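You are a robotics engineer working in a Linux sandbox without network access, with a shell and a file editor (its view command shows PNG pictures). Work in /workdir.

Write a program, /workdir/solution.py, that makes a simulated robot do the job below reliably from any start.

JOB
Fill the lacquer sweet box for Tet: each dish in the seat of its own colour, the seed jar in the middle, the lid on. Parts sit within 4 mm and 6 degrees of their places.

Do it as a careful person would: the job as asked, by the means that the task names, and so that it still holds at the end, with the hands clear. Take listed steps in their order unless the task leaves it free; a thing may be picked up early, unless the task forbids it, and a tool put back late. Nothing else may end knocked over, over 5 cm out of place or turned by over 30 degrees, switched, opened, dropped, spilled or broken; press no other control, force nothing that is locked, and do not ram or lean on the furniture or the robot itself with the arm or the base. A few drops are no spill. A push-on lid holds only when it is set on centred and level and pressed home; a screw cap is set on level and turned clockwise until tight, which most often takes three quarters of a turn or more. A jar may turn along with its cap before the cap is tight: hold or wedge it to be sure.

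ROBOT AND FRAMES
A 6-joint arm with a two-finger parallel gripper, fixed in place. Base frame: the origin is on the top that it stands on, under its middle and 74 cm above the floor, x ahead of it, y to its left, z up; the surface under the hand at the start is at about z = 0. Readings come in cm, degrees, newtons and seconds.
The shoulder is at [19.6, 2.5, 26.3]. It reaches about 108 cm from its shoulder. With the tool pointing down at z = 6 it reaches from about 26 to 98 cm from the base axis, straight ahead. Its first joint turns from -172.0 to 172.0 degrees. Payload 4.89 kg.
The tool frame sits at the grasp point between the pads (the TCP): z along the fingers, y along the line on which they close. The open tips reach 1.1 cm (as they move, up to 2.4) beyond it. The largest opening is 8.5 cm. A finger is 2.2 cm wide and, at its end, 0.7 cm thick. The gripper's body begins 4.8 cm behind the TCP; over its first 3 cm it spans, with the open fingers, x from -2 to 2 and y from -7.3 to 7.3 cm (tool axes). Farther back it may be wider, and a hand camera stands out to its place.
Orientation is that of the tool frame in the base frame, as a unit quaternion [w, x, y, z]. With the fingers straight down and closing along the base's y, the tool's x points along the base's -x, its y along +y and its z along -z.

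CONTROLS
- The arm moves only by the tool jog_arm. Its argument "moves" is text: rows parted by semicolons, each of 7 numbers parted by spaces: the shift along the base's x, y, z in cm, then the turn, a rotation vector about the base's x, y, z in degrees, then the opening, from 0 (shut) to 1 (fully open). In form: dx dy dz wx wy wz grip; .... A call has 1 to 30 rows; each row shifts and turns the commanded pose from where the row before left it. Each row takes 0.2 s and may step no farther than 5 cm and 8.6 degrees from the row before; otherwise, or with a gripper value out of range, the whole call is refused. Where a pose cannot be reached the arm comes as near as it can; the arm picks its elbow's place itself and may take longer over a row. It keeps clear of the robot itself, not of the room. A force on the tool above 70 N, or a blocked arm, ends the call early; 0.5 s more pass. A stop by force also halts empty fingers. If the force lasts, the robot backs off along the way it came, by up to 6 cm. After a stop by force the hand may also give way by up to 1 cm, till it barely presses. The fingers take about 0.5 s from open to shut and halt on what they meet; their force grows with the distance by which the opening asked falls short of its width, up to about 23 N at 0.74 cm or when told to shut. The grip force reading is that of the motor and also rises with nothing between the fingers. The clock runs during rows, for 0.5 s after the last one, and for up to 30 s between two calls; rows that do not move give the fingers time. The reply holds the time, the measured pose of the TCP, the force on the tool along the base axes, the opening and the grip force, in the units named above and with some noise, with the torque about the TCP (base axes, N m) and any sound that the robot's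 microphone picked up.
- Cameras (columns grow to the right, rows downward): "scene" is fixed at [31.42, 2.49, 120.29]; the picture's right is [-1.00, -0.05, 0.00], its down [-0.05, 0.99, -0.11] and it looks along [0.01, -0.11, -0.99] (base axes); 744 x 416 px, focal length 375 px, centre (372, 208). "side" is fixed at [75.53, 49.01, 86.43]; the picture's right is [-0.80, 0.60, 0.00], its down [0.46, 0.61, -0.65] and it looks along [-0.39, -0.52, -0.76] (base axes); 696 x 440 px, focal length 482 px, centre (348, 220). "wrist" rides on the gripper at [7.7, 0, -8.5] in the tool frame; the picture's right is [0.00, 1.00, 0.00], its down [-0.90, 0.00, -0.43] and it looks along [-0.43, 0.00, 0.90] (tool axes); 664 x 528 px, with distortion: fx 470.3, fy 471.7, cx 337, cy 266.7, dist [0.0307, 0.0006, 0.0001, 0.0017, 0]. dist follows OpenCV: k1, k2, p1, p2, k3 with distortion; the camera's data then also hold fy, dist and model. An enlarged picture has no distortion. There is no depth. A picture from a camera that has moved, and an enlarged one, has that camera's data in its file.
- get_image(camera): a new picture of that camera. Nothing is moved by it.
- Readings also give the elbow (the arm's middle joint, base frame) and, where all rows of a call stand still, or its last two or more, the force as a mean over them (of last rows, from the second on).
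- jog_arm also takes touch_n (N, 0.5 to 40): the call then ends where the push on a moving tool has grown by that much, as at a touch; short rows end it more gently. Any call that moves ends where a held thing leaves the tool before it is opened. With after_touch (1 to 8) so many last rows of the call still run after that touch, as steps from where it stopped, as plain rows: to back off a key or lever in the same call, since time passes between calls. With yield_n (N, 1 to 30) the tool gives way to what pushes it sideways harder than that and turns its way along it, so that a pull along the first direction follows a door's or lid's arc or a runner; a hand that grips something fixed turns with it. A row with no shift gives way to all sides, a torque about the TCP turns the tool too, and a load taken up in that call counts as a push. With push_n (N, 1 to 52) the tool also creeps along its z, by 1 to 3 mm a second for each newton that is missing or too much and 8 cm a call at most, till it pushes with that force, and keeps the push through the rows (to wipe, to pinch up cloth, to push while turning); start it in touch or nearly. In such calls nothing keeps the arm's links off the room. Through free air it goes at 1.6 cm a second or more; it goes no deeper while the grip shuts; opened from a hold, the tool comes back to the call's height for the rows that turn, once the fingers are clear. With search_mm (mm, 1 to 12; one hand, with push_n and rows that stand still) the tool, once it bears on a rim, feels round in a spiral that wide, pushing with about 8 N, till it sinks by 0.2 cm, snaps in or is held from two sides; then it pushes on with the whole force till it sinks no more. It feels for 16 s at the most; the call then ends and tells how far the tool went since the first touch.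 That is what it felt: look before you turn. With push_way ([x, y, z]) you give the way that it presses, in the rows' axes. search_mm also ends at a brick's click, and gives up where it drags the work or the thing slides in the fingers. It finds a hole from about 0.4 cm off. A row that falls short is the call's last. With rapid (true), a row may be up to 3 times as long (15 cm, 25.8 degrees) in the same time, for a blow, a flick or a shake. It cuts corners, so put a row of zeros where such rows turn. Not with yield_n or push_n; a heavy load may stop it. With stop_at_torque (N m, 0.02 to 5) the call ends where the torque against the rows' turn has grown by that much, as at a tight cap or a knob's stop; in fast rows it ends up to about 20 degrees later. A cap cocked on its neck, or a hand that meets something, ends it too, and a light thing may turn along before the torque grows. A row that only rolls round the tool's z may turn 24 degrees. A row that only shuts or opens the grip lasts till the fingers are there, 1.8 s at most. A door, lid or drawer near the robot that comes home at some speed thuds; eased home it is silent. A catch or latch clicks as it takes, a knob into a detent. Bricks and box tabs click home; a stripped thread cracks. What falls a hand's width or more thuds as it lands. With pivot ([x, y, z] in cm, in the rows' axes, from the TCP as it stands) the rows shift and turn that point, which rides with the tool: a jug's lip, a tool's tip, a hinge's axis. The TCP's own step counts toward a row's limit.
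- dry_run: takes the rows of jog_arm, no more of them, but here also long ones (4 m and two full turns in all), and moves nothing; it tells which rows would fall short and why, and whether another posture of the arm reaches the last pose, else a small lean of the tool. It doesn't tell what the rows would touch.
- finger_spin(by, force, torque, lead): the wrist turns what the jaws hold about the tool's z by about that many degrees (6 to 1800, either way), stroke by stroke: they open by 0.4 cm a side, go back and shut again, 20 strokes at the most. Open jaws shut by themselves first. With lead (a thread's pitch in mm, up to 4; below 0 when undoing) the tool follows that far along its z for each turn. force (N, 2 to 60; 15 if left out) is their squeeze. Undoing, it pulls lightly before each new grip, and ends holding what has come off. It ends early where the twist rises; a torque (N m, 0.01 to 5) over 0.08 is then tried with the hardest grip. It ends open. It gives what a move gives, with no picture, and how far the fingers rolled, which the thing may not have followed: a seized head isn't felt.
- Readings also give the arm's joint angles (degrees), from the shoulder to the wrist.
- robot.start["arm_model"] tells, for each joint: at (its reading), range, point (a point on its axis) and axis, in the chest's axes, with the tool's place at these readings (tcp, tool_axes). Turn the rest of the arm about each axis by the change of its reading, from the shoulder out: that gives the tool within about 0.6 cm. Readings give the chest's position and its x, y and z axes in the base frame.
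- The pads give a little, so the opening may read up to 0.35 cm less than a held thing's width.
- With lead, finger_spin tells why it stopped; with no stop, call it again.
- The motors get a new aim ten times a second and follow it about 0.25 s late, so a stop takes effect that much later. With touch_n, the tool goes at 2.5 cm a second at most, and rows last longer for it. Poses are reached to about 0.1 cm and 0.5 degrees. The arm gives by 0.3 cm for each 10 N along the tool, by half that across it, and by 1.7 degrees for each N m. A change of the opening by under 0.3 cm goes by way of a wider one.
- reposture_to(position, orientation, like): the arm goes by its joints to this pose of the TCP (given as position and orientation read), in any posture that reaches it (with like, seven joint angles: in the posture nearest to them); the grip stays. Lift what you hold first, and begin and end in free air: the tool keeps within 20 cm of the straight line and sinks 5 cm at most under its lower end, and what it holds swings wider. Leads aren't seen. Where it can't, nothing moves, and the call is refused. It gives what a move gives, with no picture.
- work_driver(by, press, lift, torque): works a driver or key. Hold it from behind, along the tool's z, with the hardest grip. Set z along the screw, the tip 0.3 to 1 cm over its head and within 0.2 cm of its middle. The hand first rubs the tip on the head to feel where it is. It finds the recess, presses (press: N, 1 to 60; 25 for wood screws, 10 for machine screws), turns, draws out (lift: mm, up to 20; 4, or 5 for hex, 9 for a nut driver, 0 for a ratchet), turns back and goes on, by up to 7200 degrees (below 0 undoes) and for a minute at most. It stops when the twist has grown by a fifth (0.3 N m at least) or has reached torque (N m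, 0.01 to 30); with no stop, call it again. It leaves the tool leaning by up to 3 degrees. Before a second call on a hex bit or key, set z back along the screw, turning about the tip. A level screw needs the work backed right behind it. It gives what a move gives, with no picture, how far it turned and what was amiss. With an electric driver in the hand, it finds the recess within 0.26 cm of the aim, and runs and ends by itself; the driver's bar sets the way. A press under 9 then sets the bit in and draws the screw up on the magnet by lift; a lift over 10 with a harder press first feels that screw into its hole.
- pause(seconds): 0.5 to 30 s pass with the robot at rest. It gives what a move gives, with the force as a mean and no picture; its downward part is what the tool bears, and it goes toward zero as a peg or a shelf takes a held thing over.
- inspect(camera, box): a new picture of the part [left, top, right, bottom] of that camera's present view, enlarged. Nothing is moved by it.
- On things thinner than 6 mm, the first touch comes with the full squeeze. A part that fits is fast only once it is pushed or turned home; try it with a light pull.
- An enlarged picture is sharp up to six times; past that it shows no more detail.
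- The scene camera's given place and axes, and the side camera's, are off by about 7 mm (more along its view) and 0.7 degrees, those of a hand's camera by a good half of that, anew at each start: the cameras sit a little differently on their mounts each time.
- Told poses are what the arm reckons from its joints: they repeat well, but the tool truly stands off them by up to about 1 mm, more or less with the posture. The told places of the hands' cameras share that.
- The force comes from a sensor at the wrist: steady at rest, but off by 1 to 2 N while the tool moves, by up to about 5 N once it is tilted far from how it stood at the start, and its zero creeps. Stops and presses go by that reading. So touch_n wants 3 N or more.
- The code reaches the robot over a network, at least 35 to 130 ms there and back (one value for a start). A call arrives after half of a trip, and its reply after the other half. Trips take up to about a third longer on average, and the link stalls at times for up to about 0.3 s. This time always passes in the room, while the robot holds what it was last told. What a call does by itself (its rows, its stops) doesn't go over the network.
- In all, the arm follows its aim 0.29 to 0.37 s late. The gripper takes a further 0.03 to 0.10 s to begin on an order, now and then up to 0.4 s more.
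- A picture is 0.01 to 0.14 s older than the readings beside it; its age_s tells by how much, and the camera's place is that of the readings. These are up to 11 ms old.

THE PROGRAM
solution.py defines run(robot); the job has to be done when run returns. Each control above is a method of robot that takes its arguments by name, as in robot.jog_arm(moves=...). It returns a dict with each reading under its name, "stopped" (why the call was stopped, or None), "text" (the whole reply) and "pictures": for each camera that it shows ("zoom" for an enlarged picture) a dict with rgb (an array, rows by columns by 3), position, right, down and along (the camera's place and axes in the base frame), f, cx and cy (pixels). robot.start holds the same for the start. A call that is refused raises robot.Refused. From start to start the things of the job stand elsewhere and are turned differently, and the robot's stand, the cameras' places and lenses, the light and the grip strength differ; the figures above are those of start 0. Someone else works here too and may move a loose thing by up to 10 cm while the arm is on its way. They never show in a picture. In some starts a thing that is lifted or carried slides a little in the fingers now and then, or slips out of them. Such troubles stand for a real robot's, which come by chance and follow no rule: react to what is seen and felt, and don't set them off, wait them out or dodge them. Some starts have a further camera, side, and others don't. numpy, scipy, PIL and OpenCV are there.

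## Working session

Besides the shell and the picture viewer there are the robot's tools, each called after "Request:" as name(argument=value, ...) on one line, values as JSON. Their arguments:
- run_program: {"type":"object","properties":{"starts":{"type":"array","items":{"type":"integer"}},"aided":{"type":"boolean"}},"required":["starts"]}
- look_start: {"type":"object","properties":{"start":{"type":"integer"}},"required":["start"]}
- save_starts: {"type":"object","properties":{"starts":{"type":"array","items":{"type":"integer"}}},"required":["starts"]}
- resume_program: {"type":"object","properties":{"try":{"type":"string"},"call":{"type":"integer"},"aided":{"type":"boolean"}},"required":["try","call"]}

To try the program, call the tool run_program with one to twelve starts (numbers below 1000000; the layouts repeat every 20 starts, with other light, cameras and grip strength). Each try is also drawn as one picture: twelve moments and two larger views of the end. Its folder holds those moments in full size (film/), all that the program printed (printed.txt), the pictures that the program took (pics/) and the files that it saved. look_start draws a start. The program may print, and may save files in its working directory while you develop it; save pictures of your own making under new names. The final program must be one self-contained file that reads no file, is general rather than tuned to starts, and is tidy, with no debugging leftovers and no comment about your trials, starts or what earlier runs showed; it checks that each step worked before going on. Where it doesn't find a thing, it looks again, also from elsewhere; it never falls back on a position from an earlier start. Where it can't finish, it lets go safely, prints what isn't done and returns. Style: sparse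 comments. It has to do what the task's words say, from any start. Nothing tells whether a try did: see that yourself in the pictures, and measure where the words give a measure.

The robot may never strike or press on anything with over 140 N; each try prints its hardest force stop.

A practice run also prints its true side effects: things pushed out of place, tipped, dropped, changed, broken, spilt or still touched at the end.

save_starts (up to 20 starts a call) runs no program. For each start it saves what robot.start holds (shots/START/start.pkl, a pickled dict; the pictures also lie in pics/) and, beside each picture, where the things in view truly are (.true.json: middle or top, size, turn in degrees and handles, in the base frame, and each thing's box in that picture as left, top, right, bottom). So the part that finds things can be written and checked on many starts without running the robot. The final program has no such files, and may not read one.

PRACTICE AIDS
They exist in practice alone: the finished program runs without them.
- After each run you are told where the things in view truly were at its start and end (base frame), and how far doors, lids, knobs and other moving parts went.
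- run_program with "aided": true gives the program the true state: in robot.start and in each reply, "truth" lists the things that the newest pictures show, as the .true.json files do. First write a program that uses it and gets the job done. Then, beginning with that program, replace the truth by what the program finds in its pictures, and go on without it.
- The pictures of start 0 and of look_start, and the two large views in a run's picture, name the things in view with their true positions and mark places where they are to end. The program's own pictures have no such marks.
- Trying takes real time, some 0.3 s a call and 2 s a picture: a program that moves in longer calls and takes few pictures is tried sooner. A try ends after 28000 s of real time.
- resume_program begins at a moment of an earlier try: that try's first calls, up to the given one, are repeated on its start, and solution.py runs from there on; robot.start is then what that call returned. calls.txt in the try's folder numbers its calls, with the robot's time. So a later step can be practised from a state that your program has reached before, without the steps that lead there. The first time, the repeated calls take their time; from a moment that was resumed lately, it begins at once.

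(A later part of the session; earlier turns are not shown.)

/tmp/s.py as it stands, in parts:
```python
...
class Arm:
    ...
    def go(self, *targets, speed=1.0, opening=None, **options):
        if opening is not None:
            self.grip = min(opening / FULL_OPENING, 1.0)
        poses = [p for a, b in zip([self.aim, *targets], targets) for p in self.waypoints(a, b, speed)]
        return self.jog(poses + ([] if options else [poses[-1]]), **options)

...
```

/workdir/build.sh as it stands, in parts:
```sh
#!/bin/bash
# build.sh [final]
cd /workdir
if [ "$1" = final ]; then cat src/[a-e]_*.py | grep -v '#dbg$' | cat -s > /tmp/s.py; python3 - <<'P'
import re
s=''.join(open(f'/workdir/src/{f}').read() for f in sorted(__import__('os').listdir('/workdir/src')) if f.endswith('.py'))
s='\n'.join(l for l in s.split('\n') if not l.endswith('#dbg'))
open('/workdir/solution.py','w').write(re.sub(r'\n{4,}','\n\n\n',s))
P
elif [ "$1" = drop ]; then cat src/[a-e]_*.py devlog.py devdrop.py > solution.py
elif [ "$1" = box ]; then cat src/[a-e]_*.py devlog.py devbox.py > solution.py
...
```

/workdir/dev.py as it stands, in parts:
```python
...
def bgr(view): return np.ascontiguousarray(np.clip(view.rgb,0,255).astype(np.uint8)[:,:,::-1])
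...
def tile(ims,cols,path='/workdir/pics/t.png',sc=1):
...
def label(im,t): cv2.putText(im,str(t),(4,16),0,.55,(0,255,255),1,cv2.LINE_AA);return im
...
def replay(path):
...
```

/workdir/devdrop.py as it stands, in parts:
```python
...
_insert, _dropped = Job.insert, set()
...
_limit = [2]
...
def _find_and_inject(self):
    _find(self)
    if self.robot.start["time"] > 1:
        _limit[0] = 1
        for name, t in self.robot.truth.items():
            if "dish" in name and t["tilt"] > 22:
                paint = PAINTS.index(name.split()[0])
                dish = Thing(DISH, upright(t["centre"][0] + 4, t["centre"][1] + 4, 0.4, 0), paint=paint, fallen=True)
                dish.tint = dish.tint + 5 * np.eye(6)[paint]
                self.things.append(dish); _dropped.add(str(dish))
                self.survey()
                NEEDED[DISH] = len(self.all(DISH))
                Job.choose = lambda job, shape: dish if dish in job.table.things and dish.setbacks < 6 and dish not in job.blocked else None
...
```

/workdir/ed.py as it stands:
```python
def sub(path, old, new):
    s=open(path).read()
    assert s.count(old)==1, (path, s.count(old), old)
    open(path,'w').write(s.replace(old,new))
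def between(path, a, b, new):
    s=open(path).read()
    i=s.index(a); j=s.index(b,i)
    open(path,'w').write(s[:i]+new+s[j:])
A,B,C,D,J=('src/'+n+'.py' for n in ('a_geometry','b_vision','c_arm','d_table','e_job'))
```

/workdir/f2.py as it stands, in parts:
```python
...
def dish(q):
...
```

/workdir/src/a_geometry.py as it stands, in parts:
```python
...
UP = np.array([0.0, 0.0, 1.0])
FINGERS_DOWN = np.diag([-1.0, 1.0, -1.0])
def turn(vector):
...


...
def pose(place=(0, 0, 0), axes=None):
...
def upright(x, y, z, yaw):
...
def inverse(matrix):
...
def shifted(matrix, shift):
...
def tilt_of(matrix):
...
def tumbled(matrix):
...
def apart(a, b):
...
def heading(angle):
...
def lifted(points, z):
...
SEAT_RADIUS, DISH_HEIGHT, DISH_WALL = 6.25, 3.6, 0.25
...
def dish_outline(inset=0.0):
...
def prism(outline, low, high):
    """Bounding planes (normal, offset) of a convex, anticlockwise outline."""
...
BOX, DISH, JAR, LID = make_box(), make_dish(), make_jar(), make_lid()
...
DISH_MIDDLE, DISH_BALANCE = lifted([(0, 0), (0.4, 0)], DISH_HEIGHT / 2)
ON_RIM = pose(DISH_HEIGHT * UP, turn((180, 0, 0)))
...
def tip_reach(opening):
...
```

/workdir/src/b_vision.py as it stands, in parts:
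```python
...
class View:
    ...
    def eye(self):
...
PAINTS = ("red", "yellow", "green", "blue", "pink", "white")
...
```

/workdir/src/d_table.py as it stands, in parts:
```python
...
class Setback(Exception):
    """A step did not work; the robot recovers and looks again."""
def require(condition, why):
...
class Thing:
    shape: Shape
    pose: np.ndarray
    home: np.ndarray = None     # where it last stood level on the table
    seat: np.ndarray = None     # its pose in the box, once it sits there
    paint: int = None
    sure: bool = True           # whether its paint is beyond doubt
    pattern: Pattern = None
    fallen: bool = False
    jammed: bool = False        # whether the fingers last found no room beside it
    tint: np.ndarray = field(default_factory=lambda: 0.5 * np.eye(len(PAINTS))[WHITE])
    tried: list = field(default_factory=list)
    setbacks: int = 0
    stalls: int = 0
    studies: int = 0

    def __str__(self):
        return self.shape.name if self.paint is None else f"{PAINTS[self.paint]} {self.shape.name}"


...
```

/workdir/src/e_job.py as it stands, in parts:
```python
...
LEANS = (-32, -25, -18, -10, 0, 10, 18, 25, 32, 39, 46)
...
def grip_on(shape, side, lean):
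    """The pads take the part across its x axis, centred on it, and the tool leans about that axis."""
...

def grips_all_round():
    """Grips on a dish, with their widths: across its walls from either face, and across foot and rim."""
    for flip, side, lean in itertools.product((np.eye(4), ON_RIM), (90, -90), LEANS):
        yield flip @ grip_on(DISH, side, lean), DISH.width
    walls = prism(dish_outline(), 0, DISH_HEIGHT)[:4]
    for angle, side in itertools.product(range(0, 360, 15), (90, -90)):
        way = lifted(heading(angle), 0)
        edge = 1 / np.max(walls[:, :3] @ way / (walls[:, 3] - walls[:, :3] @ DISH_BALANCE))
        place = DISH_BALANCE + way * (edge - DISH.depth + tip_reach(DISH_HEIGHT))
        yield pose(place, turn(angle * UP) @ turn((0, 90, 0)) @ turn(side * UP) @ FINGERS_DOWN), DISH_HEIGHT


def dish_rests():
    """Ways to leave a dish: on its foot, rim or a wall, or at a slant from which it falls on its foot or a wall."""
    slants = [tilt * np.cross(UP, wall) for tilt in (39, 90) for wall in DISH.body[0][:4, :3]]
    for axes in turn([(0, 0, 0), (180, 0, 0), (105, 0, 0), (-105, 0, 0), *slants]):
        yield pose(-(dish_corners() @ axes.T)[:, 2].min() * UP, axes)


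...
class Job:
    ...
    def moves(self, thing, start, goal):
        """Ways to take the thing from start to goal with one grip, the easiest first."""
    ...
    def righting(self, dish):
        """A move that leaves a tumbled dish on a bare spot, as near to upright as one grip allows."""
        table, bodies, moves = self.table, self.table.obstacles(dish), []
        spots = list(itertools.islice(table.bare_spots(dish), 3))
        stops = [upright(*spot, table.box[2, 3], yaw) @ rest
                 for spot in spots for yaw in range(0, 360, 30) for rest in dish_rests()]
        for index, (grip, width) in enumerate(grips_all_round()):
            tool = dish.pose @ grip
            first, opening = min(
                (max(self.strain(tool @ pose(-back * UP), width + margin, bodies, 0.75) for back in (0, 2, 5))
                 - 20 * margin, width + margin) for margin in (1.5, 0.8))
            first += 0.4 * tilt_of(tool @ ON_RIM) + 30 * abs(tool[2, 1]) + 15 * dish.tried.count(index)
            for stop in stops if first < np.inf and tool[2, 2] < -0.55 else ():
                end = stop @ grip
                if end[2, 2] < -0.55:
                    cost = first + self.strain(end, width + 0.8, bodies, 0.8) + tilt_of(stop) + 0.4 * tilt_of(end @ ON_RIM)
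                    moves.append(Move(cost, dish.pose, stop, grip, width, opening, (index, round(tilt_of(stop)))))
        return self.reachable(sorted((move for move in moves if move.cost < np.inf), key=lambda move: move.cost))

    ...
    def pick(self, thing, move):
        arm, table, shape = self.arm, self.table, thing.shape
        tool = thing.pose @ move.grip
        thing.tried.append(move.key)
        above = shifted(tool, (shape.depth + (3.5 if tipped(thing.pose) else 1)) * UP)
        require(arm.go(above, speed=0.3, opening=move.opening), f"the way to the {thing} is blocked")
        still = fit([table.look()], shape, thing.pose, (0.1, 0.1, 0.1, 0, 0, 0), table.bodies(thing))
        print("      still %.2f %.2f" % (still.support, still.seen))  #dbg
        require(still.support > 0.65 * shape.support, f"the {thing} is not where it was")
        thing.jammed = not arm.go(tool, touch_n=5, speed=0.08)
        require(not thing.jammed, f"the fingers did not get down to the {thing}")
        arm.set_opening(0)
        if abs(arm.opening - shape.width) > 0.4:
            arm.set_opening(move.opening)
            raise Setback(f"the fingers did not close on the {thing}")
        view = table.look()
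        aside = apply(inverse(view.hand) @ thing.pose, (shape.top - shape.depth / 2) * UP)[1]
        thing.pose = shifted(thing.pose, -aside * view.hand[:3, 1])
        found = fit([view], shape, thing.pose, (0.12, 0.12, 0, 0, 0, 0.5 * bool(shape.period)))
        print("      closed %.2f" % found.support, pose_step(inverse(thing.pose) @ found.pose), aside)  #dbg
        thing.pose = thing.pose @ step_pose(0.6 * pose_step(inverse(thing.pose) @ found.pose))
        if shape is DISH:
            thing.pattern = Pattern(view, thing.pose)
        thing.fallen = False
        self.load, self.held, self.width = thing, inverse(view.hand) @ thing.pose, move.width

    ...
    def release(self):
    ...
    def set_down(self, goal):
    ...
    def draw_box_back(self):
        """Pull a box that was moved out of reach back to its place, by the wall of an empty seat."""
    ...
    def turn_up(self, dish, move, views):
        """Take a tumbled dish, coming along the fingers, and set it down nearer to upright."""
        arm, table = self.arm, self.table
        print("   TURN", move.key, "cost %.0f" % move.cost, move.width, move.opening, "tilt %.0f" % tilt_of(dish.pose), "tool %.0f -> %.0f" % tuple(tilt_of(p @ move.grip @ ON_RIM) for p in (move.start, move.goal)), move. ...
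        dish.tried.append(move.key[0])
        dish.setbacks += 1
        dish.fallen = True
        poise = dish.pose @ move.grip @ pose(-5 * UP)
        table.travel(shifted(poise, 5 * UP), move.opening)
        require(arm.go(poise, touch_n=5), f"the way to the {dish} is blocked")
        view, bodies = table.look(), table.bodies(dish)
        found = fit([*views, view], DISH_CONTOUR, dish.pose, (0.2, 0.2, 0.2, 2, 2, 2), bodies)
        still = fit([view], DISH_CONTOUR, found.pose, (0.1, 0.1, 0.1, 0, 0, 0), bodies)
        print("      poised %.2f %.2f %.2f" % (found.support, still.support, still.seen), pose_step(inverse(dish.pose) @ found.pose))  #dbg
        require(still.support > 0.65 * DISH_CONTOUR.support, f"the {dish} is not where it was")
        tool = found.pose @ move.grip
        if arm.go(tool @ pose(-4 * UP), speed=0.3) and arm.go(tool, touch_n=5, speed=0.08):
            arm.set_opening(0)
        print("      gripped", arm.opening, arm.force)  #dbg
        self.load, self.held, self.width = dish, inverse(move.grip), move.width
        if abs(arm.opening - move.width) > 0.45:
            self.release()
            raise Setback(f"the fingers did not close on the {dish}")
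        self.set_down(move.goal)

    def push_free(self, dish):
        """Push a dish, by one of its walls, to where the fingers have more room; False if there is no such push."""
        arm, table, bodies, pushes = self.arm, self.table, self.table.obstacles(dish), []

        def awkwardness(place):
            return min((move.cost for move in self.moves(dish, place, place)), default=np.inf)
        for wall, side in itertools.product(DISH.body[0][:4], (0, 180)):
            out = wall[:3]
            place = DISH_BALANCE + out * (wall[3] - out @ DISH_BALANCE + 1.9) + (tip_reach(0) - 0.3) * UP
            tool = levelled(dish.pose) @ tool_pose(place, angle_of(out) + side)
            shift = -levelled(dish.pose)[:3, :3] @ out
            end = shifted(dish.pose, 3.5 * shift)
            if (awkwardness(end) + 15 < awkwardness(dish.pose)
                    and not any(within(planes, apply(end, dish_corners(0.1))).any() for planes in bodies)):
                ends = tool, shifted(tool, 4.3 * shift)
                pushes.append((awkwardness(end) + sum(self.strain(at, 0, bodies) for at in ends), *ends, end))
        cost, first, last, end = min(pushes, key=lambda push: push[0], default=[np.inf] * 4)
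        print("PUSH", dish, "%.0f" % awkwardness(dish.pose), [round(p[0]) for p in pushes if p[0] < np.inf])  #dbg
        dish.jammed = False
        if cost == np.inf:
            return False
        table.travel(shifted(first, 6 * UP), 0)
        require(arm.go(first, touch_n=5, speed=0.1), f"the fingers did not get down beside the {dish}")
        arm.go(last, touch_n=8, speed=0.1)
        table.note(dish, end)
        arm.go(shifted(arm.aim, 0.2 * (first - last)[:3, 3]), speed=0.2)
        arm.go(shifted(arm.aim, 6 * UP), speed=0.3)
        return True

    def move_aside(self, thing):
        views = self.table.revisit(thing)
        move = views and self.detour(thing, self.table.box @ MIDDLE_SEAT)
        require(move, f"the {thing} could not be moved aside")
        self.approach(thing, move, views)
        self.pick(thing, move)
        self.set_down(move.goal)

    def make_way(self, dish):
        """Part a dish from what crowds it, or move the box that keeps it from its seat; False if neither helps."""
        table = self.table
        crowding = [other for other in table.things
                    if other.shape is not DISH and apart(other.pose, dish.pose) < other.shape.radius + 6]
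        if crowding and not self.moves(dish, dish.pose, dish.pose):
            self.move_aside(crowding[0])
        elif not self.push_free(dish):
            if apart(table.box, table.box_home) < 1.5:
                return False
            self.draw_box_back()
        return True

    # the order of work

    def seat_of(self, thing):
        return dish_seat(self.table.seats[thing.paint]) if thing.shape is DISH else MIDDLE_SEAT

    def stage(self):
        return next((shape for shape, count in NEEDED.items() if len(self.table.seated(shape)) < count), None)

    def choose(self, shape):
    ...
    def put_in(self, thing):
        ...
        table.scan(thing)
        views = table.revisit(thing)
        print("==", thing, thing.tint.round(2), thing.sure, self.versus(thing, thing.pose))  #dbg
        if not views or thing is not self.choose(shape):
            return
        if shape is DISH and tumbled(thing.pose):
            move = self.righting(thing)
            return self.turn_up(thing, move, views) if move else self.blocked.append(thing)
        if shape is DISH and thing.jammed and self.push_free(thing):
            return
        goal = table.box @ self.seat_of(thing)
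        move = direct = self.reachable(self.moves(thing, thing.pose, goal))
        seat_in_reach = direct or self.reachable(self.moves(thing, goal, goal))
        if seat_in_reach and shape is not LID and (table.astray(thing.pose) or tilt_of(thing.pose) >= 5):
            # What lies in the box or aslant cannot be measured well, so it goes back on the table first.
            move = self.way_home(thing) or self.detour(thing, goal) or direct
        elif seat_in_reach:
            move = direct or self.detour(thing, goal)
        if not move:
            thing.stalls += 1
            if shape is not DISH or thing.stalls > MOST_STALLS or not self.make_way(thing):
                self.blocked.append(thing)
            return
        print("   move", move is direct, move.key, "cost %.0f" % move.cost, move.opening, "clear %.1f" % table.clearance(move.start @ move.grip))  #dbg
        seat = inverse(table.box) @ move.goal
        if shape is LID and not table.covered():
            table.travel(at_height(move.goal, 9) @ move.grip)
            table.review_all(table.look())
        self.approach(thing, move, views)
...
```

Request:
run_program(starts=[0,2,4,6,7,9,10,12,13,16], aided=true)

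```text
start 0: the program ran to its end; ended at 511 s after 221 calls; force stops 0; side effects: none; picture: runs/043_start0/film.png
truly, at the start (base frame, cm): lacquer sweet box middle [33.0, -8.0, 1.6], turned 90.0 degrees; blue sweet dish middle [56.5, -59.2, 1.8], turned -116.0 degrees; red sweet dish middle [48.7, -44.9, 1.8], turned -127.0 degrees; white sweet dish middle [52.7, -23.8, 1.8], turned -98.0 degrees; green sweet dish middle [19.8, -32.0, 2.6], turned -14.0 degrees; pink sweet dish middle [17.5, -50.0, 2.6], turned -2.0 degrees; yellow sweet dish middle [32.0, -30.8, 2.6], turned 108.0 degrees; seed jar middle [51.8, 11.6, 2.8], turned 96.0 degrees; lacquer lid middle [31.6, 26.6, 5.4], turned 89.0 degrees; racket charging dock middle [7.0, -64.0, 30.1], turned -180.0 degrees; bamboo board middle [27.5, -40.8, 0.6], turned 85.0 degrees
truly, at the end (base frame, cm): lacquer sweet box middle [33.0, -8.0, 1.6], turned 90.0 degrees; blue sweet dish middle [26.8, -8.1, 3.4], turned -90.0 degrees; red sweet dish middle [48.7, -44.9, 1.8], turned -127.0 degrees; white sweet dish middle [52.7, -23.8, 1.8], turned -98.0 degrees; green sweet dish middle [29.8, -2.6, 3.4], turned -150.0 degrees; pink sweet dish middle [17.5, -50.0, 2.6], turned -2.0 degrees; yellow sweet dish middle [32.0, -30.8, 2.6], turned 108.0 degrees; seed jar middle [51.8, 11.6, 2.8], turned 96.0 degrees; lacquer lid middle [31.6, 26.6, 5.4], turned 89.0 degrees; bamboo board middle [27.5, -40.8, 0.6], turned 85.0 degrees; bamboo board middle [30.4, 23.1, 0.6], turned 89.0 degrees
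 95 DROP blue dish at 11.0 z 6.5 ('ends 18.1', 'from tool 9.6', 1.8, 'tilt', 0, [0.0, 3.6])
 95 the blue dish slipped from the fingers
155 DROP green dish at 7.0 z 6.5 ('ends 8.6', 'from tool 3.2', 4.9, 'tilt', 19, [1.4, 8.3])
155 the green dish slipped from the fingers
221 Not in place: red dish, yellow dish, pink dish, white dish, jar, lid
real 735 s cpu 101 s

start 2: the program ran to its end; ended at 559 s after 266 calls; force stops 0; side effects: none; picture: runs/043_start2/film.png
truly, at the start (base frame, cm): lacquer sweet box middle [35.4, -7.9, 1.6], turned 11.0 degrees; blue sweet dish middle [34.0, -50.9, 2.6], turned 94.0 degrees; red sweet dish middle [46.4, -35.9, 1.8], turned 82.0 degrees; white sweet dish middle [32.4, -29.9, 2.6], turned 94.0 degrees; green sweet dish middle [24.1, -53.0, 2.6], turned 152.0 degrees; pink sweet dish middle [24.7, -41.0, 2.6], turned 94.0 degrees; yellow sweet dish middle [18.5, -31.1, 2.6], turned 169.0 degrees; seed jar middle [47.7, 12.3, 2.8], turned -162.0 degrees; lacquer lid middle [27.2, 27.0, 5.4], turned 90.0 degrees; bamboo board middle [24.2, -41.0, 0.6], turned 94.0 degrees
truly, at the end (base frame, cm): lacquer sweet box middle [35.4, -7.9, 1.6], turned 11.0 degrees; blue sweet dish middle [34.0, -50.9, 2.6], turned 94.0 degrees; red sweet dish middle [46.4, -35.9, 1.8], turned 82.0 degrees; white sweet dish middle [30.7, -12.0, 3.4], turned -49.0 degrees; green sweet dish middle [24.1, -53.0, 2.6], turned 152.0 degrees; pink sweet dish middle [29.4, -6.0, 3.4], turned -109.0 degrees; yellow sweet dish middle [18.5, -31.1, 2.6], turned 169.0 degrees; seed jar middle [47.7, 12.3, 2.8], turned -162.0 degrees; lacquer lid middle [27.2, 27.0, 5.4], turned 90.0 degrees; bamboo board middle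 [26.0, 23.5, 0.6], turned 90.0 degrees; bamboo board middle [24.2, -41.0, 0.6], turned 94.0 degrees
truly, parts that move: racket key slides from 0 (shut) to 2 (open) mm: -0 at the start, -0 to -0 on the way, -0 at the end
 79 STUDY green dish 1 [0.03 0.31 0.   0.   0.   0.5 ] clear 36.7
 91 STUDY white dish 1 [0.   0.18 0.54 0.   0.   0.5 ] clear 16.8
110 DROP pink dish at 33.2 z 6.5 ('ends 35.0', 'from tool 3.5', 2.6, 'tilt', 0, [0.8, 4.4])
110 the pink dish slipped from the fingers
197 DROP white dish at 9.8 z 6.5 ('ends 10.0', 'from tool 1.0', 5.0, 'tilt', 0, [3.2, 6.8])
197 the white dish slipped from the fingers
266 Not in place: red dish, yellow dish, green dish, blue dish, jar, lid
real 838 s cpu 122 s

start 4: the program ran to its end; ended at 492 s after 229 calls; force stops 0; side effects: none; picture: runs/043_start4/film.png
truly, at the start (base frame, cm): lacquer sweet box middle [33.0, -8.0, 1.6], turned 90.0 degrees; blue sweet dish middle [50.4, -32.3, 1.8], turned -5.0 degrees; red sweet dish middle [49.3, -42.5, 1.8], turned 102.0 degrees; white sweet dish middle [21.7, -30.0, 2.6], turned -6.0 degrees; green sweet dish middle [23.2, -51.3, 2.6], turned 122.0 degrees; pink sweet dish middle [34.0, -39.4, 2.6], turned -171.0 degrees; yellow sweet dish middle [31.2, -29.1, 2.6], turned -92.0 degrees; seed jar middle [18.5, 19.5, 3.6], turned 138.0 degrees; lacquer lid middle [39.3, 27.6, 5.4], turned -10.0 degrees; bamboo board middle [27.3, 25.0, 0.6], turned 78.0 degrees
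truly, at the end (base frame, cm): lacquer sweet box middle [33.0, -8.0, 1.6], turned 90.0 degrees; blue sweet dish middle [26.7, -8.0, 3.4], turned -90.0 degrees; red sweet dish middle [49.3, -42.5, 1.8], turned 102.0 degrees; white sweet dish middle [21.7, -30.0, 2.6], turned -6.0 degrees; green sweet dish middle [29.9, -2.6, 3.4], turned -151.0 degrees; pink sweet dish middle [28.3, -38.9, 2.6], turned -173.0 degrees; yellow sweet dish middle [31.2, -29.1, 2.6], turned -92.0 degrees; seed jar middle [18.5, 19.5, 3.6], turned 138.0 degrees; lacquer lid middle [39.3, 27.6, 5.4], turned -10.0 degrees; bamboo board middle [30.3, -39.6, 0.6], turned 88.0 degrees; bamboo board middle [27.3, 25.0, 0.6], turned 78.0 degrees
truly, parts that move: racket key slides from 0 (shut) to 2 (open) mm: -0 at the start, -0 to -0 on the way, -0 at the end
 96 DROP blue dish at 8.7 z 6.5 ('ends 16.2', 'from tool 10.1', 1.8, 'tilt', 0, [0.0, 3.6])
 96 the blue dish slipped from the fingers
187 the green dish slipped from the fingers
229 Not in place: red dish, yellow dish, pink dish, white dish, jar, lid
real 651 s cpu 89 s

start 6: the program ran to its end; ended at 629 s after 255 calls; force stops 0; side effects: none; picture: runs/043_start6/film.png
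truly, at the start (base frame, cm): lacquer sweet box middle [32.2, -19.8, 1.6], turned 95.0 degrees; blue sweet dish middle [34.0, -63.8, 2.6], turned 4.0 degrees; red sweet dish middle [37.1, -51.7, 2.6], turned -82.0 degrees; white sweet dish middle [17.9, -47.5, 2.6], turned 95.0 degrees; green sweet dish middle [19.2, -61.1, 2.6], turned 166.0 degrees; pink sweet dish middle [28.7, -53.0, 2.6], turned 98.0 degrees; yellow sweet dish middle [51.1, -48.4, 1.8], turned -36.0 degrees; seed jar middle [52.9, -4.0, 2.8], turned 128.0 degrees; lacquer lid middle [34.1, 19.7, 5.4], turned 104.0 degrees
truly, at the end (base frame, cm): lacquer sweet box middle [32.2, -19.8, 1.6], turned 95.0 degrees; blue sweet dish middle [25.9, -20.3, 3.4], turned -85.0 degrees; red sweet dish middle [37.1, -51.7, 2.6], turned -82.0 degrees; white sweet dish middle [17.9, -47.5, 2.6], turned 95.0 degrees; green sweet dish middle [28.6, -14.7, 3.4], turned -145.0 degrees; pink sweet dish middle [28.7, -53.0, 2.6], turned 98.0 degrees; yellow sweet dish middle [51.1, -48.4, 1.8], turned -36.0 degrees; seed jar middle [52.9, -4.0, 2.8], turned 128.0 degrees; lacquer lid middle [34.1, 19.7, 5.4], turned 104.0 degrees; bamboo board middle [28.2, -53.0, 0.6], turned 98.0 degrees; bamboo board middle [28.1, 16.4, 0.6], turned 88.0 degrees
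truly, parts that move: racket key slides from 0 (shut) to 2 (open) mm: -0 at the start, -0 to -0 on the way, -0 at the end
 74 DROP green dish at 7.4 z 6.5 ('ends 12.7', 'from tool 7.6', 3.1, 'tilt', 51, [-2.3, 8.6])
 74 the green dish slipped from the fingers
108 TURNED green dish 54 (51, 'err 0.2') (1, 0) 5.3 -> 0
175 DROP blue dish at 7.8 z 6.5 ('ends 16.6', 'from tool 10.8', 3.7, 'tilt', 85, [0.0, 7.4])
175 the blue dish slipped from the fingers
209 TURNED blue dish 84 (85, 'err 0.2') (67, 39) 3.6 -> 0
255 Not in place: red dish, yellow dish, pink dish, white dish, jar, lid
real 877 s cpu 154 s

start 7: the program ran to its end; ended at 906 s after 344 calls; force stops 0; side effects: none; picture: runs/043_start7/film.png
truly, at the start (base frame, cm): lacquer sweet box middle [32.4, -8.8, 1.6], turned 87.0 degrees; blue sweet dish middle [51.6, -40.0, 1.8], turned -22.0 degrees; red sweet dish middle [47.8, -52.3, 2.1], turned -13.0 degrees; white sweet dish middle [43.7, -27.2, 2.6], turned 14.0 degrees; green sweet dish middle [27.8, -52.3, 2.6], turned -147.0 degrees; pink sweet dish middle [31.5, -39.5, 2.6], turned 90.0 degrees; yellow sweet dish middle [21.6, -31.6, 2.6], turned -161.0 degrees; seed jar middle [59.6, 3.1, 2.8], turned 110.0 degrees; lacquer lid middle [29.3, 27.0, 5.4], turned 86.0 degrees
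truly, at the end (base frame, cm): lacquer sweet box middle [32.4, -8.8, 1.6], turned 87.0 degrees; blue sweet dish middle [26.2, -8.5, 3.4], turned -93.0 degrees; red sweet dish middle [47.8, -52.3, 2.1], turned -13.0 degrees; white sweet dish middle [43.7, -27.2, 2.6], turned 14.0 degrees; green sweet dish middle [37.6, -20.9, 2.6], turned -154.0 degrees; pink sweet dish middle [29.2, -14.1, 3.4], turned -33.0 degrees; yellow sweet dish middle [21.6, -31.6, 2.6], turned -161.0 degrees; seed jar middle [59.6, 3.1, 2.8], turned 110.0 degrees; lacquer lid middle [29.3, 27.0, 5.4], turned 86.0 degrees; bamboo board middle [31.0, -39.5, 0.6], turned 90.0 degrees; bamboo board middle [27.8, 23.6, 0.6], turned 86.0 degrees
truly, parts that move: racket key slides from 0 (shut) to 2 (open) mm: -0 at the start, -0 to -0 on the way, -0 at the end
 96 DROP blue dish at 10.5 z 6.6 ('ends 18.0', 'from tool 8.4', 2.7, 'tilt', 90, [0.0, 5.3])
 96 the blue dish slipped from the fingers
125 the fingers did not close on the blue dish
158 TURNED blue dish 90 (90, 'err 0.2') (71, 39) 3.6 -> 0
226 DROP green dish at 10.0 z 6.5 ('ends 13.5', 'from tool 6.0', 2.6, 'tilt', 13, [-0.1, 5.4])
226 the green dish slipped from the fingers
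247 PUSH green dish inf []
265 DROP pink dish at 12.6 z 6.5 ('ends 16.2', 'from tool 4.7', 2.9, 'tilt', 8, [0.8, 5.1])
265 the pink dish slipped from the fingers
313 PUSH green dish inf []
344 Not in place: red dish, yellow dish, green dish, white dish, jar, lid
real 1260 s cpu 275 s

start 9: the program ran to its end; ended at 406 s after 191 calls; force stops 0; side effects: none; picture: runs/043_start9/film.png
truly, at the start (base frame, cm): lacquer sweet box middle [28.3, 17.3, 1.6], turned 134.0 degrees; blue sweet dish middle [60.2, -4.9, 2.6], turned 152.0 degrees; red sweet dish middle [63.8, 5.6, 1.8], turned 129.0 degrees; white sweet dish middle [55.6, 19.3, 1.8], turned -104.0 degrees; green sweet dish middle [79.6, -2.6, 1.8], turned -17.0 degrees; pink sweet dish middle [52.5, -17.8, 2.6], turned 54.0 degrees; yellow sweet dish middle [39.4, -9.4, 2.6], turned -79.0 degrees; seed jar middle [38.9, 44.3, 2.8], turned 7.0 degrees; lacquer lid middle [3.7, 41.9, 5.4], turned 135.0 degrees; bamboo board middle [5.3, 38.5, 0.6], turned 135.0 degrees
truly, at the end (base frame, cm): lacquer sweet box middle [28.3, 17.3, 1.6], turned 134.0 degrees; blue sweet dish middle [23.7, 12.9, 3.4], turned -46.0 degrees; red sweet dish middle [63.8, 5.6, 1.8], turned 129.0 degrees; white sweet dish middle [55.6, 19.3, 1.8], turned -104.0 degrees; green sweet dish middle [22.3, 19.0, 3.4], turned -105.0 degrees; pink sweet dish middle [52.5, -17.8, 2.6], turned 54.0 degrees; yellow sweet dish middle [39.4, -9.4, 2.6], turned -79.0 degrees; seed jar middle [38.9, 44.3, 2.8], turned 7.0 degrees; lacquer lid middle [3.7, 41.9, 5.4], turned 135.0 degrees; bamboo board middle [49.0, -6.1, 0.6], turned 138.0 degrees; bamboo board middle [5.3, 38.5, 0.6], turned 135.0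 degrees
 53 STUDY red dish 1 [0.35 0.   0.   0.   0.06 0.5 ] clear 8.8
 55 STUDY white dish 1 [0.  0.  0.  0.  0.  0.5] clear 17.8
 55 STUDY red dish 2 [0.35 0.   0.   0.   0.06 0.5 ] clear 8.3
 57 STUDY white dish 2 [0.  0.  0.  0.  0.  0.5] clear 11.0
 59 STUDY red dish 3 [1.28 0.   0.   0.   0.23 0.5 ] clear 16.9
 79 DROP blue dish at 10.6 z 6.5 ('ends 17.6', 'from tool 8.1', 2.9, 'tilt', 6, [0.8, 4.9])
 79 the blue dish slipped from the fingers
131 SHY [ 8.41 13.26 17.49 21.57 25.29]
150 DROP green dish at 10.0 z 6.5 ('ends 18.4', 'from tool 10.9', 1.8, 'tilt', 0, [0.0, 3.6])
150 the green dish slipped from the fingers
191 Not in place: red dish, yellow dish, pink dish, white dish, jar, lid
real 536 s cpu 86 s

start 10: the program ran to its end; ended at 656 s after 256 calls; force stops 0; side effects: none; picture: runs/043_start10/film.png
truly, at the start (base frame, cm): lacquer sweet box middle [33.0, -3.0, 1.6], turned 90.0 degrees; blue sweet dish middle [50.9, -30.6, 1.8], turned -14.0 degrees; red sweet dish middle [28.9, -41.1, 2.6], turned -35.0 degrees; white sweet dish middle [37.2, -29.5, 2.6], turned 77.0 degrees; green sweet dish middle [46.4, -46.3, 1.8], turned -131.0 degrees; pink sweet dish middle [16.8, -41.7, 2.6], turned 99.0 degrees; yellow sweet dish middle [22.2, -27.2, 2.6], turned 132.0 degrees; seed jar middle [49.2, 3.2, 2.8], turned 172.0 degrees; lacquer lid middle [34.1, 32.0, 5.4], turned 8.0 degrees; bamboo board middle [27.1, -35.7, 0.6], turned 81.0 degrees
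truly, at the end (base frame, cm): lacquer sweet box middle [33.0, -3.0, 1.6], turned 90.0 degrees; blue sweet dish middle [26.7, -3.0, 3.4], turned -90.0 degrees; red sweet dish middle [28.9, -41.1, 2.6], turned -35.0 degrees; white sweet dish middle [37.2, -29.5, 2.6], turned 77.0 degrees; green sweet dish middle [29.9, 2.5, 3.4], turned -150.0 degrees; pink sweet dish middle [16.8, -41.7, 2.6], turned 99.0 degrees; yellow sweet dish middle [22.2, -27.2, 2.6], turned 132.0 degrees; seed jar middle [49.2, 3.2, 2.8], turned 172.0 degrees; lacquer lid middle [34.1, 32.0, 5.4], turned 8.0 degrees; bamboo board middle [31.0, 28.5, 0.6], turned 90.0 degrees; bamboo board middle [27.1, -35.7, 0.6], turned 81.0 degrees
 92 DROP blue dish at 8.3 z 7.0 ('ends 21.8', 'from tool 16.3', 1.8, 'tilt', 180, [0.0, 3.6])
 92 the blue dish slipped from the fingers
126 TURNED blue dish 179 (180, 'err 0.4') (40, 105) 5.3 -> 90
157 TURNED blue dish 90 (90, 'err 0.3') (54, 39) 3.6 -> 0
214 DROP green dish at 9.2 z 7.0 ('ends 16.3', 'from tool 9.9', 1.8, 'tilt', 0, [0.0, 3.6])
214 the green dish slipped from the fingers
256 Not in place: red dish, yellow dish, pink dish, white dish, jar, lid
real 887 s cpu 153 s

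start 12: the program ran to its end; ended at 529 s after 227 calls; force stops 0; side effects: none; picture: runs/043_start12/film.png
truly, at the start (base frame, cm): lacquer sweet box middle [33.0, -8.0, 1.6], turned 90.0 degrees; blue sweet dish middle [57.4, -49.3, 1.8], turned -179.0 degrees; red sweet dish middle [40.0, -39.5, 2.6], turned -90.0 degrees; white sweet dish middle [38.3, -30.2, 2.6], turned -2.0 degrees; green sweet dish middle [52.0, -26.1, 1.8], turned -134.0 degrees; pink sweet dish middle [26.3, -42.1, 2.6], turned -102.0 degrees; yellow sweet dish middle [25.1, -29.3, 2.6], turned -174.0 degrees; seed jar middle [54.8, 0.7, 2.8], turned -44.0 degrees; lacquer lid middle [29.7, 26.4, 5.4], turned 91.0 degrees; bamboo board middle [31.0, -39.5, 0.6], turned 90.0 degrees
truly, at the end (base frame, cm): lacquer sweet box middle [33.0, -8.0, 1.6], turned 90.0 degrees; blue sweet dish middle [26.8, -8.0, 3.4], turned -90.0 degrees; red sweet dish middle [40.0, -39.5, 2.6], turned -90.0 degrees; white sweet dish middle [38.3, -30.2, 2.6], turned -2.0 degrees; green sweet dish middle [29.9, -2.6, 3.4], turned -150.0 degrees; pink sweet dish middle [26.3, -42.1, 2.6], turned -102.0 degrees; yellow sweet dish middle [25.1, -29.3, 2.6], turned -174.0 degrees; seed jar middle [54.8, 0.7, 2.8], turned -44.0 degrees; lacquer lid middle [29.7, 26.4, 5.4], turned 91.0 degrees; bamboo board middle [31.0, -39.5, 0.6], turned 90.0 degrees; bamboo board middle [28.6, 22.9, 0.6], turned 91.0 degrees
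 68 DROP blue dish at 8.3 z 6.5 ('ends 13.4', 'from tool 5.9', 2.8, 'tilt', 29, [-1.4, 7.1])
 68 the blue dish slipped from the fingers
101 TURNED blue dish 30 (29, 'err 0.2') (3, 0) 5.3 -> 0
186 DROP green dish at 25.3 z 6.8 ('ends 29.6', 'from tool 6.3', 1.8, 'tilt', 0, [0.0, 3.6])
186 the green dish slipped from the fingers
227 Not in place: red dish, yellow dish, pink dish, white dish, jar, lid
real 756 s cpu 117 s

start 13: the program ran to its end; ended at 928 s after 342 calls; force stops 0; side effects: none; picture: runs/043_start13/film.png
truly, at the start (base frame, cm): lacquer sweet box middle [39.8, -7.5, 1.6], turned 90.0 degrees; blue sweet dish middle [40.0, -50.0, 2.6], turned 90.0 degrees; red sweet dish middle [40.0, -39.5, 2.6], turned -90.0 degrees; white sweet dish middle [57.1, -18.0, 1.8], turned -8.0 degrees; green sweet dish middle [52.0, -44.3, 1.8], turned 48.0 degrees; pink sweet dish middle [25.3, -48.0, 2.6], turned -150.0 degrees; yellow sweet dish middle [25.8, -28.2, 2.6], turned 79.0 degrees; seed jar middle [56.5, 1.4, 2.8], turned -150.0 degrees; lacquer lid middle [32.7, 27.4, 5.4], turned 89.0 degrees; bamboo board middle [31.5, 23.9, 0.6], turned 89.0 degrees
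truly, at the end (base frame, cm): lacquer sweet box middle [39.8, -7.5, 1.6], turned 90.0 degrees; blue sweet dish middle [41.4, -22.0, 2.8], turned -178.0 degrees; red sweet dish middle [40.0, -39.5, 2.6], turned -90.0 degrees; white sweet dish middle [57.4, -18.2, 1.8], turned -8.0 degrees; green sweet dish middle [36.7, -2.1, 3.4], turned -150.0 degrees; pink sweet dish middle [36.7, -12.8, 3.4], turned -30.0 degrees; yellow sweet dish middle [25.8, -28.2, 2.6], turned 79.0 degrees; seed jar middle [56.5, 1.4, 2.8], turned -150.0 degrees; lacquer lid middle [32.7, 27.4, 5.4], turned 89.0 degrees; bamboo board middle [31.5, 23.9, 0.6], turned 89.0 degrees; bamboo board middle [31.0, -39.5, 0.6], turned 90.0 degrees
 69 DROP blue dish at 12.6 z 6.5 ('ends 14.6', 'from tool 2.8', 2.7, 'tilt', 25, [-0.1, 5.6])
 69 the blue dish slipped from the fingers
112 DROP green dish at 7.9 z 6.6 ('ends 14.1', 'from tool 7.7', 2.9, 'tilt', 90, [-2.6, 8.4])
112 the green dish slipped from the fingers
151 TURNED green dish 89 (90, 'err 0.3') (52, 39) 3.6 -> 0
230 DROP pink dish at 7.4 z 6.5 ('ends 9.6', 'from tool 3.3', 5.1, 'tilt', 14, [2.2, 8.1])
230 the pink dish slipped from the fingers
301 the pink dish slipped from the fingers
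342 Not in place: red dish, yellow dish, blue dish, white dish, jar, lid
real 1224 s cpu 263 s

start 16: the program ran to its end; ended at 454 s after 208 calls; force stops 0; side effects: none; picture: runs/043_start16/film.png
truly, at the start (base frame, cm): lacquer sweet box middle [33.0, -8.0, 1.6], turned 90.0 degrees; blue sweet dish middle [53.2, -54.7, 1.8], turned 10.0 degrees; red sweet dish middle [40.0, -39.5, 2.6], turned -90.0 degrees; white sweet dish middle [23.4, -32.7, 2.6], turned 76.0 degrees; green sweet dish middle [28.7, -48.5, 2.6], turned -80.0 degrees; pink sweet dish middle [49.7, -38.7, 1.8], turned 37.0 degrees; yellow sweet dish middle [48.7, -25.2, 1.9], turned -168.0 degrees; seed jar middle [49.2, -1.9, 2.8], turned -71.0 degrees; lacquer lid middle [32.2, 26.0, 5.4], turned 91.0 degrees; bamboo board middle [31.0, 22.5, 0.6], turned 91.0 degrees
truly, at the end (base frame, cm): lacquer sweet box middle [33.0, -8.0, 1.6], turned 90.0 degrees; blue sweet dish middle [26.7, -8.1, 3.4], turned -90.0 degrees; red sweet dish middle [40.0, -39.5, 2.6], turned -90.0 degrees; white sweet dish middle [23.4, -32.7, 2.6], turned 76.0 degrees; green sweet dish middle [29.9, -2.6, 3.4], turned -150.0 degrees; pink sweet dish middle [49.7, -38.7, 1.8], turned 37.0 degrees; yellow sweet dish middle [48.7, -25.2, 1.9], turned -168.0 degrees; seed jar middle [49.2, -1.9, 2.8], turned -71.0 degrees; lacquer lid middle [32.2, 26.0, 5.4], turned 91.0 degrees; bamboo board middle [31.0, -39.5, 0.6], turned 90.0 degrees; bamboo board middle [31.0, 22.5, 0.6], turned 91.0 degrees
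truly, parts that move: racket key slides from 0 (shut) to 2 (open) mm: -0 at the start, -0 to -0 on the way, -0 at the end
 54 STUDY pink dish 1 [0.22 0.   0.   0.   0.52 0.5 ] clear 28.4
 98 DROP blue dish at 13.5 z 6.8 ('ends 18.0', 'from tool 7.1', 1.8, 'tilt', 0, [0.0, 3.6])
 98 the blue dish slipped from the fingers
167 DROP green dish at 39.9 z 6.8 ('ends 40.7', 'from tool 3.0', 2.6, 'tilt', 0, [0.8, 4.4])
167 the green dish slipped from the fingers
208 Not in place: red dish, yellow dish, pink dish, white dish, jar, lid
real 677 s cpu 92 s
```

```bash
cd /workdir && awk '$1>=69 && $1<=100' runs/043_start13/trace.txt | cut -c1-170; grep -n "blue" runs/043_start13/trace.txt | tail -8 | cut -c1-170; echo; awk '$1>=96 && $1<=135' runs/043_start7/trace.txt | cut -c1-170;  awk '$1>=226 && $1<=250' runs/043_start7/trace.txt | cut -c1-170; cat > t93.py <<'E'
from dev import *
ims=[]
for run,lo,hi in (('043_start13',73,86),('043_start7',230,246)):
    log,V,box=replay(run)
    ks=[k for k in V if lo<=k<=hi][-6:]
    ims+=[label(bgr(V[k][0]),k) for k in ks]
    del log,V
tile(ims,4,sc=0.55)
E
python3 t93.py
```

```text
 69 DROP blue dish at 12.6 z 6.5 ('ends 14.6', 'from tool 2.8', 2.7, 'tilt', 25, [-0.1, 5.6])
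 69 the blue dish slipped from the fingers
 72       box 0.47 0.89 [-0.03 -0.03 -0.07]
 81       contour 0.33 0.54 1.00 [ 41.65 -22.05   2.64] tilt 25 open 1.85 0.00
 87       contour 0.41 0.60 1.00 [ 41.72 -21.97   2.72] tilt 23 open 1.12 0.00
 87 == blue dish [0.12 0.   0.   2.58 0.16 0.5 ] True ('blue', array([0.12, 0.03, 0.02, 0.18]))
 96 == green dish [0.   0.11 1.72 0.   0.   0.5 ] True ('gree', array([ 0.08,  0.06,  0.09, -0.24]))
 97    move True (-90, 0) cost 21 6.6 clear 21.8
100       measure green dish 0.79 1.00 [ 0.26 -0.34 -0.62  0.   -0.    0.12]
100       levels [0.47 1.27] ['0.65']
100       near ('gree', array([ 0.16, -0.11, -0.07, -0.07]))
9: 56       near ('blue', array([ 0.28, -0.12, -0.07, -0.68]))
10: 58       felt blue dish -0.02 True lean 10 ('blue', array([ 0.28, -0.12, -0.07, -0.68])) [-1.   0.7  1.4]
13: 69 DROP blue dish at 12.6 z 6.5 ('ends 14.6', 'from tool 2.8', 2.7, 'tilt', 25, [-0.1, 5.6])
14: 69 the blue dish slipped from the fingers
18: 87 == blue dish [0.12 0.   0.   2.58 0.16 0.5 ] True ('blue', array([0.12, 0.03, 0.02, 0.18]))
56:204 == blue dish [0.12 0.   0.   2.58 0.16 0.5 ] True ('blue', array([ 0.1 , -0.02, -0.03, -0.25]))
78:279 == blue dish [0.12 0.   0.   2.58 0.16 0.5 ] True ('blue', array([ 0.1 , -0.02,  0.01, -0.48]))
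106:342 Not in place: red dish, yellow dish, blue dish, white dish, jar, lid

 96 DROP blue dish at 10.5 z 6.6 ('ends 18.0', 'from tool 8.4', 2.7, 'tilt', 90, [0.0, 5.3])
 96 the blue dish slipped from the fingers
 98       box 0.62 0.88 [-0.   -0.01 -0.03]
107       contour 0.50 0.67 1.00 [ 47.05 -18.79   2.5 ] tilt 89 open 0.00 -0.12
113       contour 0.50 0.68 1.00 [ 47.05 -18.71   2.6 ] tilt 90 open 0.18 -0.11
113 == blue dish [0.   0.   0.   2.95 0.   0.5 ] True ('blue', array([-0.05,  0.19, -0.1 , -0.33]))
117    TURN (68, 39) cost 32 3.6 5.1 tilt 90 tool 0 -> 51 [ 56.72 -12.91   1.62]
120       poised 0.64 0.84 1.00 [-0.01 -0.    0.03  0.9   0.7   0.73]
123       gripped 0.0 [-0.56  0.05  0.23]
125 the fingers did not close on the blue dish
127       box 0.59 0.99 [ 0.    0.05 -0.01]
226 DROP green dish at 10.0 z 6.5 ('ends 13.5', 'from tool 6.0', 2.6, 'tilt', 13, [-0.1, 5.4])
226 the green dish slipped from the fingers
228       box 0.53 0.69 [0.01 0.07 0.02]
237       contour 0.43 0.71 1.00 [ 37.2  -20.89   2.4 ] tilt 9 open 2.07 0.00
244       hunt 27 ('0.67', array([ 37.56, -20.57,   0.34, -10.3 ,   6.56, 116.7 ]))
244 == green dish [0.   0.54 2.51 0.   0.   0.5 ] True ('gree', array([ 0.02,  0.92, -0.49,  2.06]))
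247       spot [ 52.07 -14.98]
247       spot [ 50.98 -17.66]
247       spot [ 52.77 -12.18]
247       spot [53.07 -9.31]
247       spot [ 55.87 -16.22]
247       spot [52.97 -6.42]
247       spot [ 54.58 -19.41]
247       spot [ 56.7  -12.88]
247 PUSH green dish inf []
249 == pink dish [1.42 0.   0.   0.   1.73 0.5 ] True ('pink', array([ 0.02,  0.09, -0.11, -0.34]))
250    move True (-90, -10) cost 18 6.6 clear 23.5
```

View /workdir/pics/t.png

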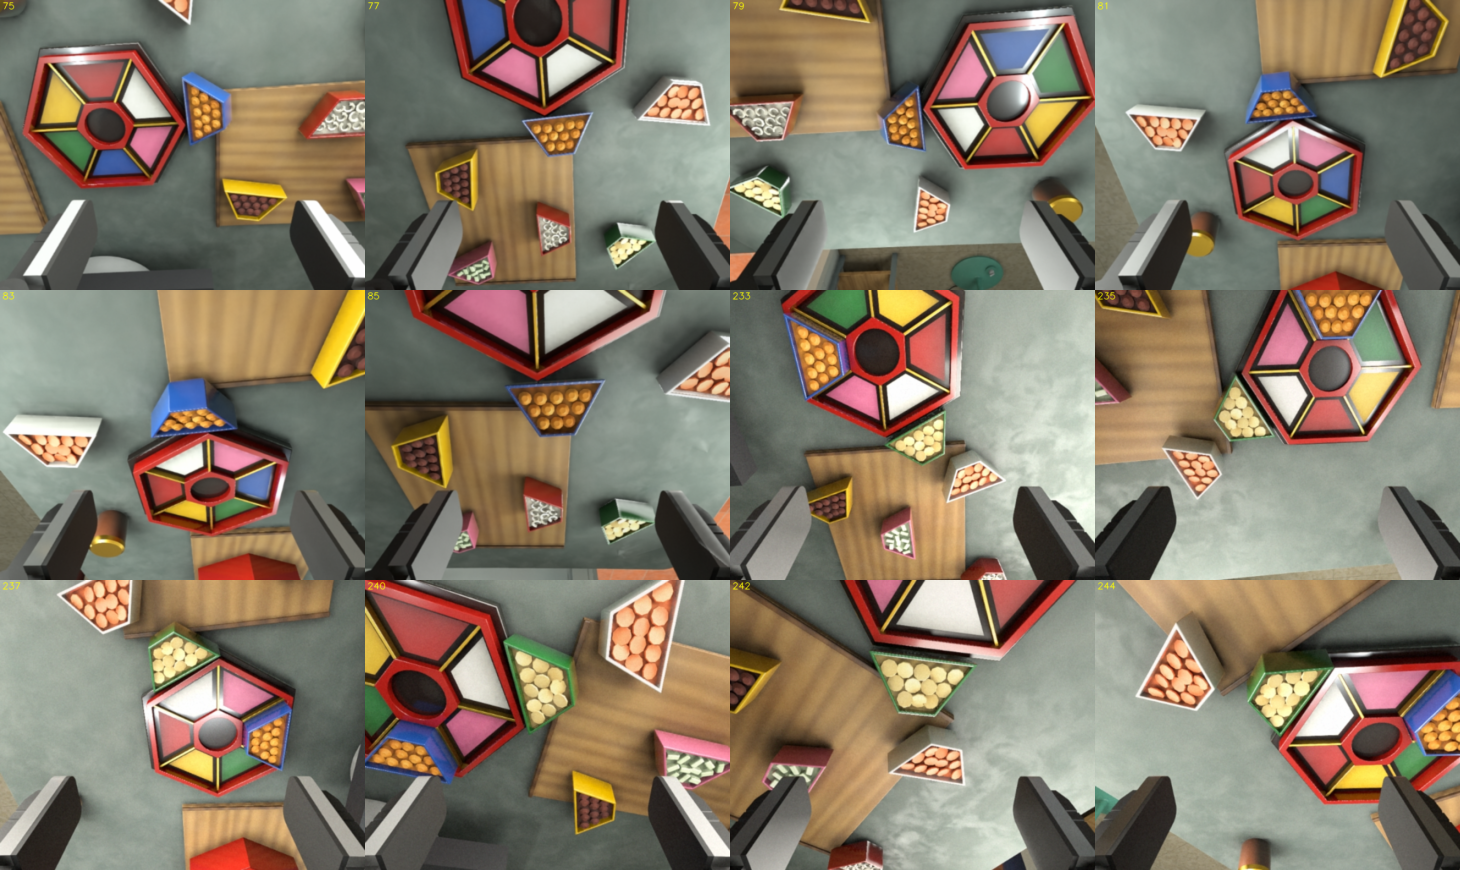

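```bash
cd /workdir && python3 t43.py 043_start7 118 126 | cut -c1-200
```

```text
118 26 [-0.27 -5.27 -9.89] None 242.2 [47.13, -18.91, 16.09] [-0.3, 0.2, -0.4] 5.12 | None | []
119 4 [ 0.  0. -5.] 5 244.9 [47.16, -18.91, 11.15] [-0.6, 0.2, -0.2] 5.12 | None | []
121 3 [-0.02 -0.11 -1.07] None 246.4 [47.13, -19.01, 10.03] [-0.9, -0.2, 0.0] 5.12 | None | []
122 14 [-0.02  0.06 -4.  ] 5 249.9 [47.1, -18.9, 6.1] [-0.5, 0.2, 0.3] 5.12 | None | []
123 3 [0. 0. 0.] None 251.6 [47.1, -18.9, 6.09] [-0.7, -0.1, 0.3] 0.0 | None | []
124 3 [0. 0. 0.] None 253.3 [47.1, -18.9, 6.09] [-0.3, 0.0, 0.1] 4.44 | None | []
125 8 [ 0.03 -0.07  5.  ] None 255.6 [47.18, -18.93, 11.07] [-0.1, -0.3, -0.8] 4.48 | None | []
126 20 [-9.36  9.83  7.95] None 260.3 [37.73, -9.14, 19.05] [0.0, -0.4, -1.4] 8.48 | None | []
```

```bash
cd /workdir && cp -r src src_043 && cat > e3.py <<'E'
from ed import *
between(J,'def grips_all_round():','def dish_rests():','''def grips_all_round(upright_only):
    """Grips on a dish, with their widths: across its narrow half, its walls from either face, or its foot and rim."""
    for side, lean in itertools.product((0, 180), (0, -12, 12, 25)):
        yield shifted(grip_on(DISH, side, lean), (-1.3, 0, 0)), 6.4
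    if upright_only:
        return
    for flip, side, lean in itertools.product((np.eye(4), ON_RIM), (90, -90), LEANS):
        yield flip @ grip_on(DISH, side, lean), DISH.width
    walls = prism(dish_outline(), 0, DISH_HEIGHT)[:4]
    for angle, side in itertools.product(range(0, 360, 15), (90, -90)):
        way = lifted(heading(angle), 0)
        edge = 1 / np.max(walls[:, :3] @ way / (walls[:, 3] - walls[:, :3] @ DISH_BALANCE))
        place = DISH_BALANCE + way * (edge - DISH.depth + tip_reach(DISH_HEIGHT))
        yield pose(place, turn(angle * UP) @ turn((0, 90, 0)) @ turn(side * UP) @ FINGERS_DOWN), DISH_HEIGHT


''')
sub(J,'''        """A move that leaves a tumbled dish on a bare spot, as near to upright as one grip allows."""''',
'''        """A move that leaves a tumbled or hemmed-in dish on a bare spot, as near to upright as one grip allows."""''')
sub(J,'enumerate(grips_all_round()):','enumerate(grips_all_round(not tumbled(dish.pose))):')
sub(J,'''            first += 0.4 * tilt_of(tool @ ON_RIM) + 30 * abs(tool[2, 1]) + 15 * dish.tried.count(index)
''','''            first += 0.4 * tilt_of(tool @ ON_RIM) + 30 * abs(tool[2, 1])
            first += 15 * dish.tried.count(index) + 25 * (width > DISH.width)
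''')
sub(J,'''        """Take a tumbled dish, coming along the fingers, and set it down nearer to upright."""''',
'''        """Make a righting move, coming at the dish along the fingers."""''')
sub(J,'''        dish.fallen = True
        poise''','''        dish.fallen, dish.jams = True, 0
        poise''')
sub(J,'''        self.load, self.held, self.width = dish, inverse(move.grip), move.width
        if abs(arm.opening - move.width) > 0.45:
            self.release()
            raise Setback(f"the fingers did not close on the {dish}")
        self.set_down(move.goal)
''','''        self.load, self.held, self.width = dish, inverse(move.grip), move.width
        if abs(arm.opening - move.width) > 0.65:
            self.release()
            raise Setback(f"the fingers did not close on the {dish}")
        self.width = arm.opening
        self.set_down(move.goal)
''')
between(J,'    def push_free(self, dish):','    def move_aside(self, thing):','')
between(J,'    def make_way(self, dish):','    # the order of work','''    def make_way(self, dish, views):
        """Part a dish from what hems it in, or move the box that keeps it from its seat; False if neither helps."""
        table = self.table
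        hemmed_in = dish.jams > 1 or not self.moves(dish, dish.pose, dish.pose)
        crowding = [other for other in table.things
                    if other.shape is not DISH and apart(other.pose, dish.pose) < other.shape.radius + 6]
        if hemmed_in and crowding:
            dish.jams = 0
            self.move_aside(crowding[0])
        elif hemmed_in and (move := self.righting(dish)):
            self.turn_up(dish, move, views)
        elif apart(table.box, table.box_home) > 1.5:
            self.draw_box_back()
        else:
            return False
        return True

''')
sub(J,'''        if shape is DISH and thing.jammed and self.push_free(thing):
            return
''','''        if shape is DISH and thing.jams > 1 and self.make_way(thing, views):
            return
''')
sub(J,'not self.make_way(thing):','not self.make_way(thing, views):')
sub(J,'''        thing.jammed = not arm.go(tool, touch_n=5, speed=0.08)
        require(not thing.jammed, f"the fingers did not get down to the {thing}")
''','''        thing.jams = 0 if arm.go(tool, touch_n=5, speed=0.08) else thing.jams + 1
        require(not thing.jams, f"the fingers did not get down to the {thing}")
''')
sub(D,'''    jammed: bool = False        # whether the fingers last found no room beside it
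''','')
sub(D,'''    stalls: int = 0
''','''    stalls: int = 0
    jams: int = 0               # how often in a row the fingers found no room beside it
''')
sub('devdrop.py','''            if "dish" in name and t["tilt"] > 22:''','''            if "dish" in name and t["tilt"] > 9:''')
sub('devdrop.py','''        _limit[0] = 1
''','''        _limit[0] = 1
        _dropped.update(p + " dish" for p in PAINTS)
''')
E
python3 e3.py && ./build.sh drop; sed -n 68,72p runs/043_start13/calls.txt
```

```text
68 120.7 s jog_arm
69 120.8 s get_image
70 122.0 s jog_arm
71 126.4 s jog_arm
72 126.5 s get_image
```

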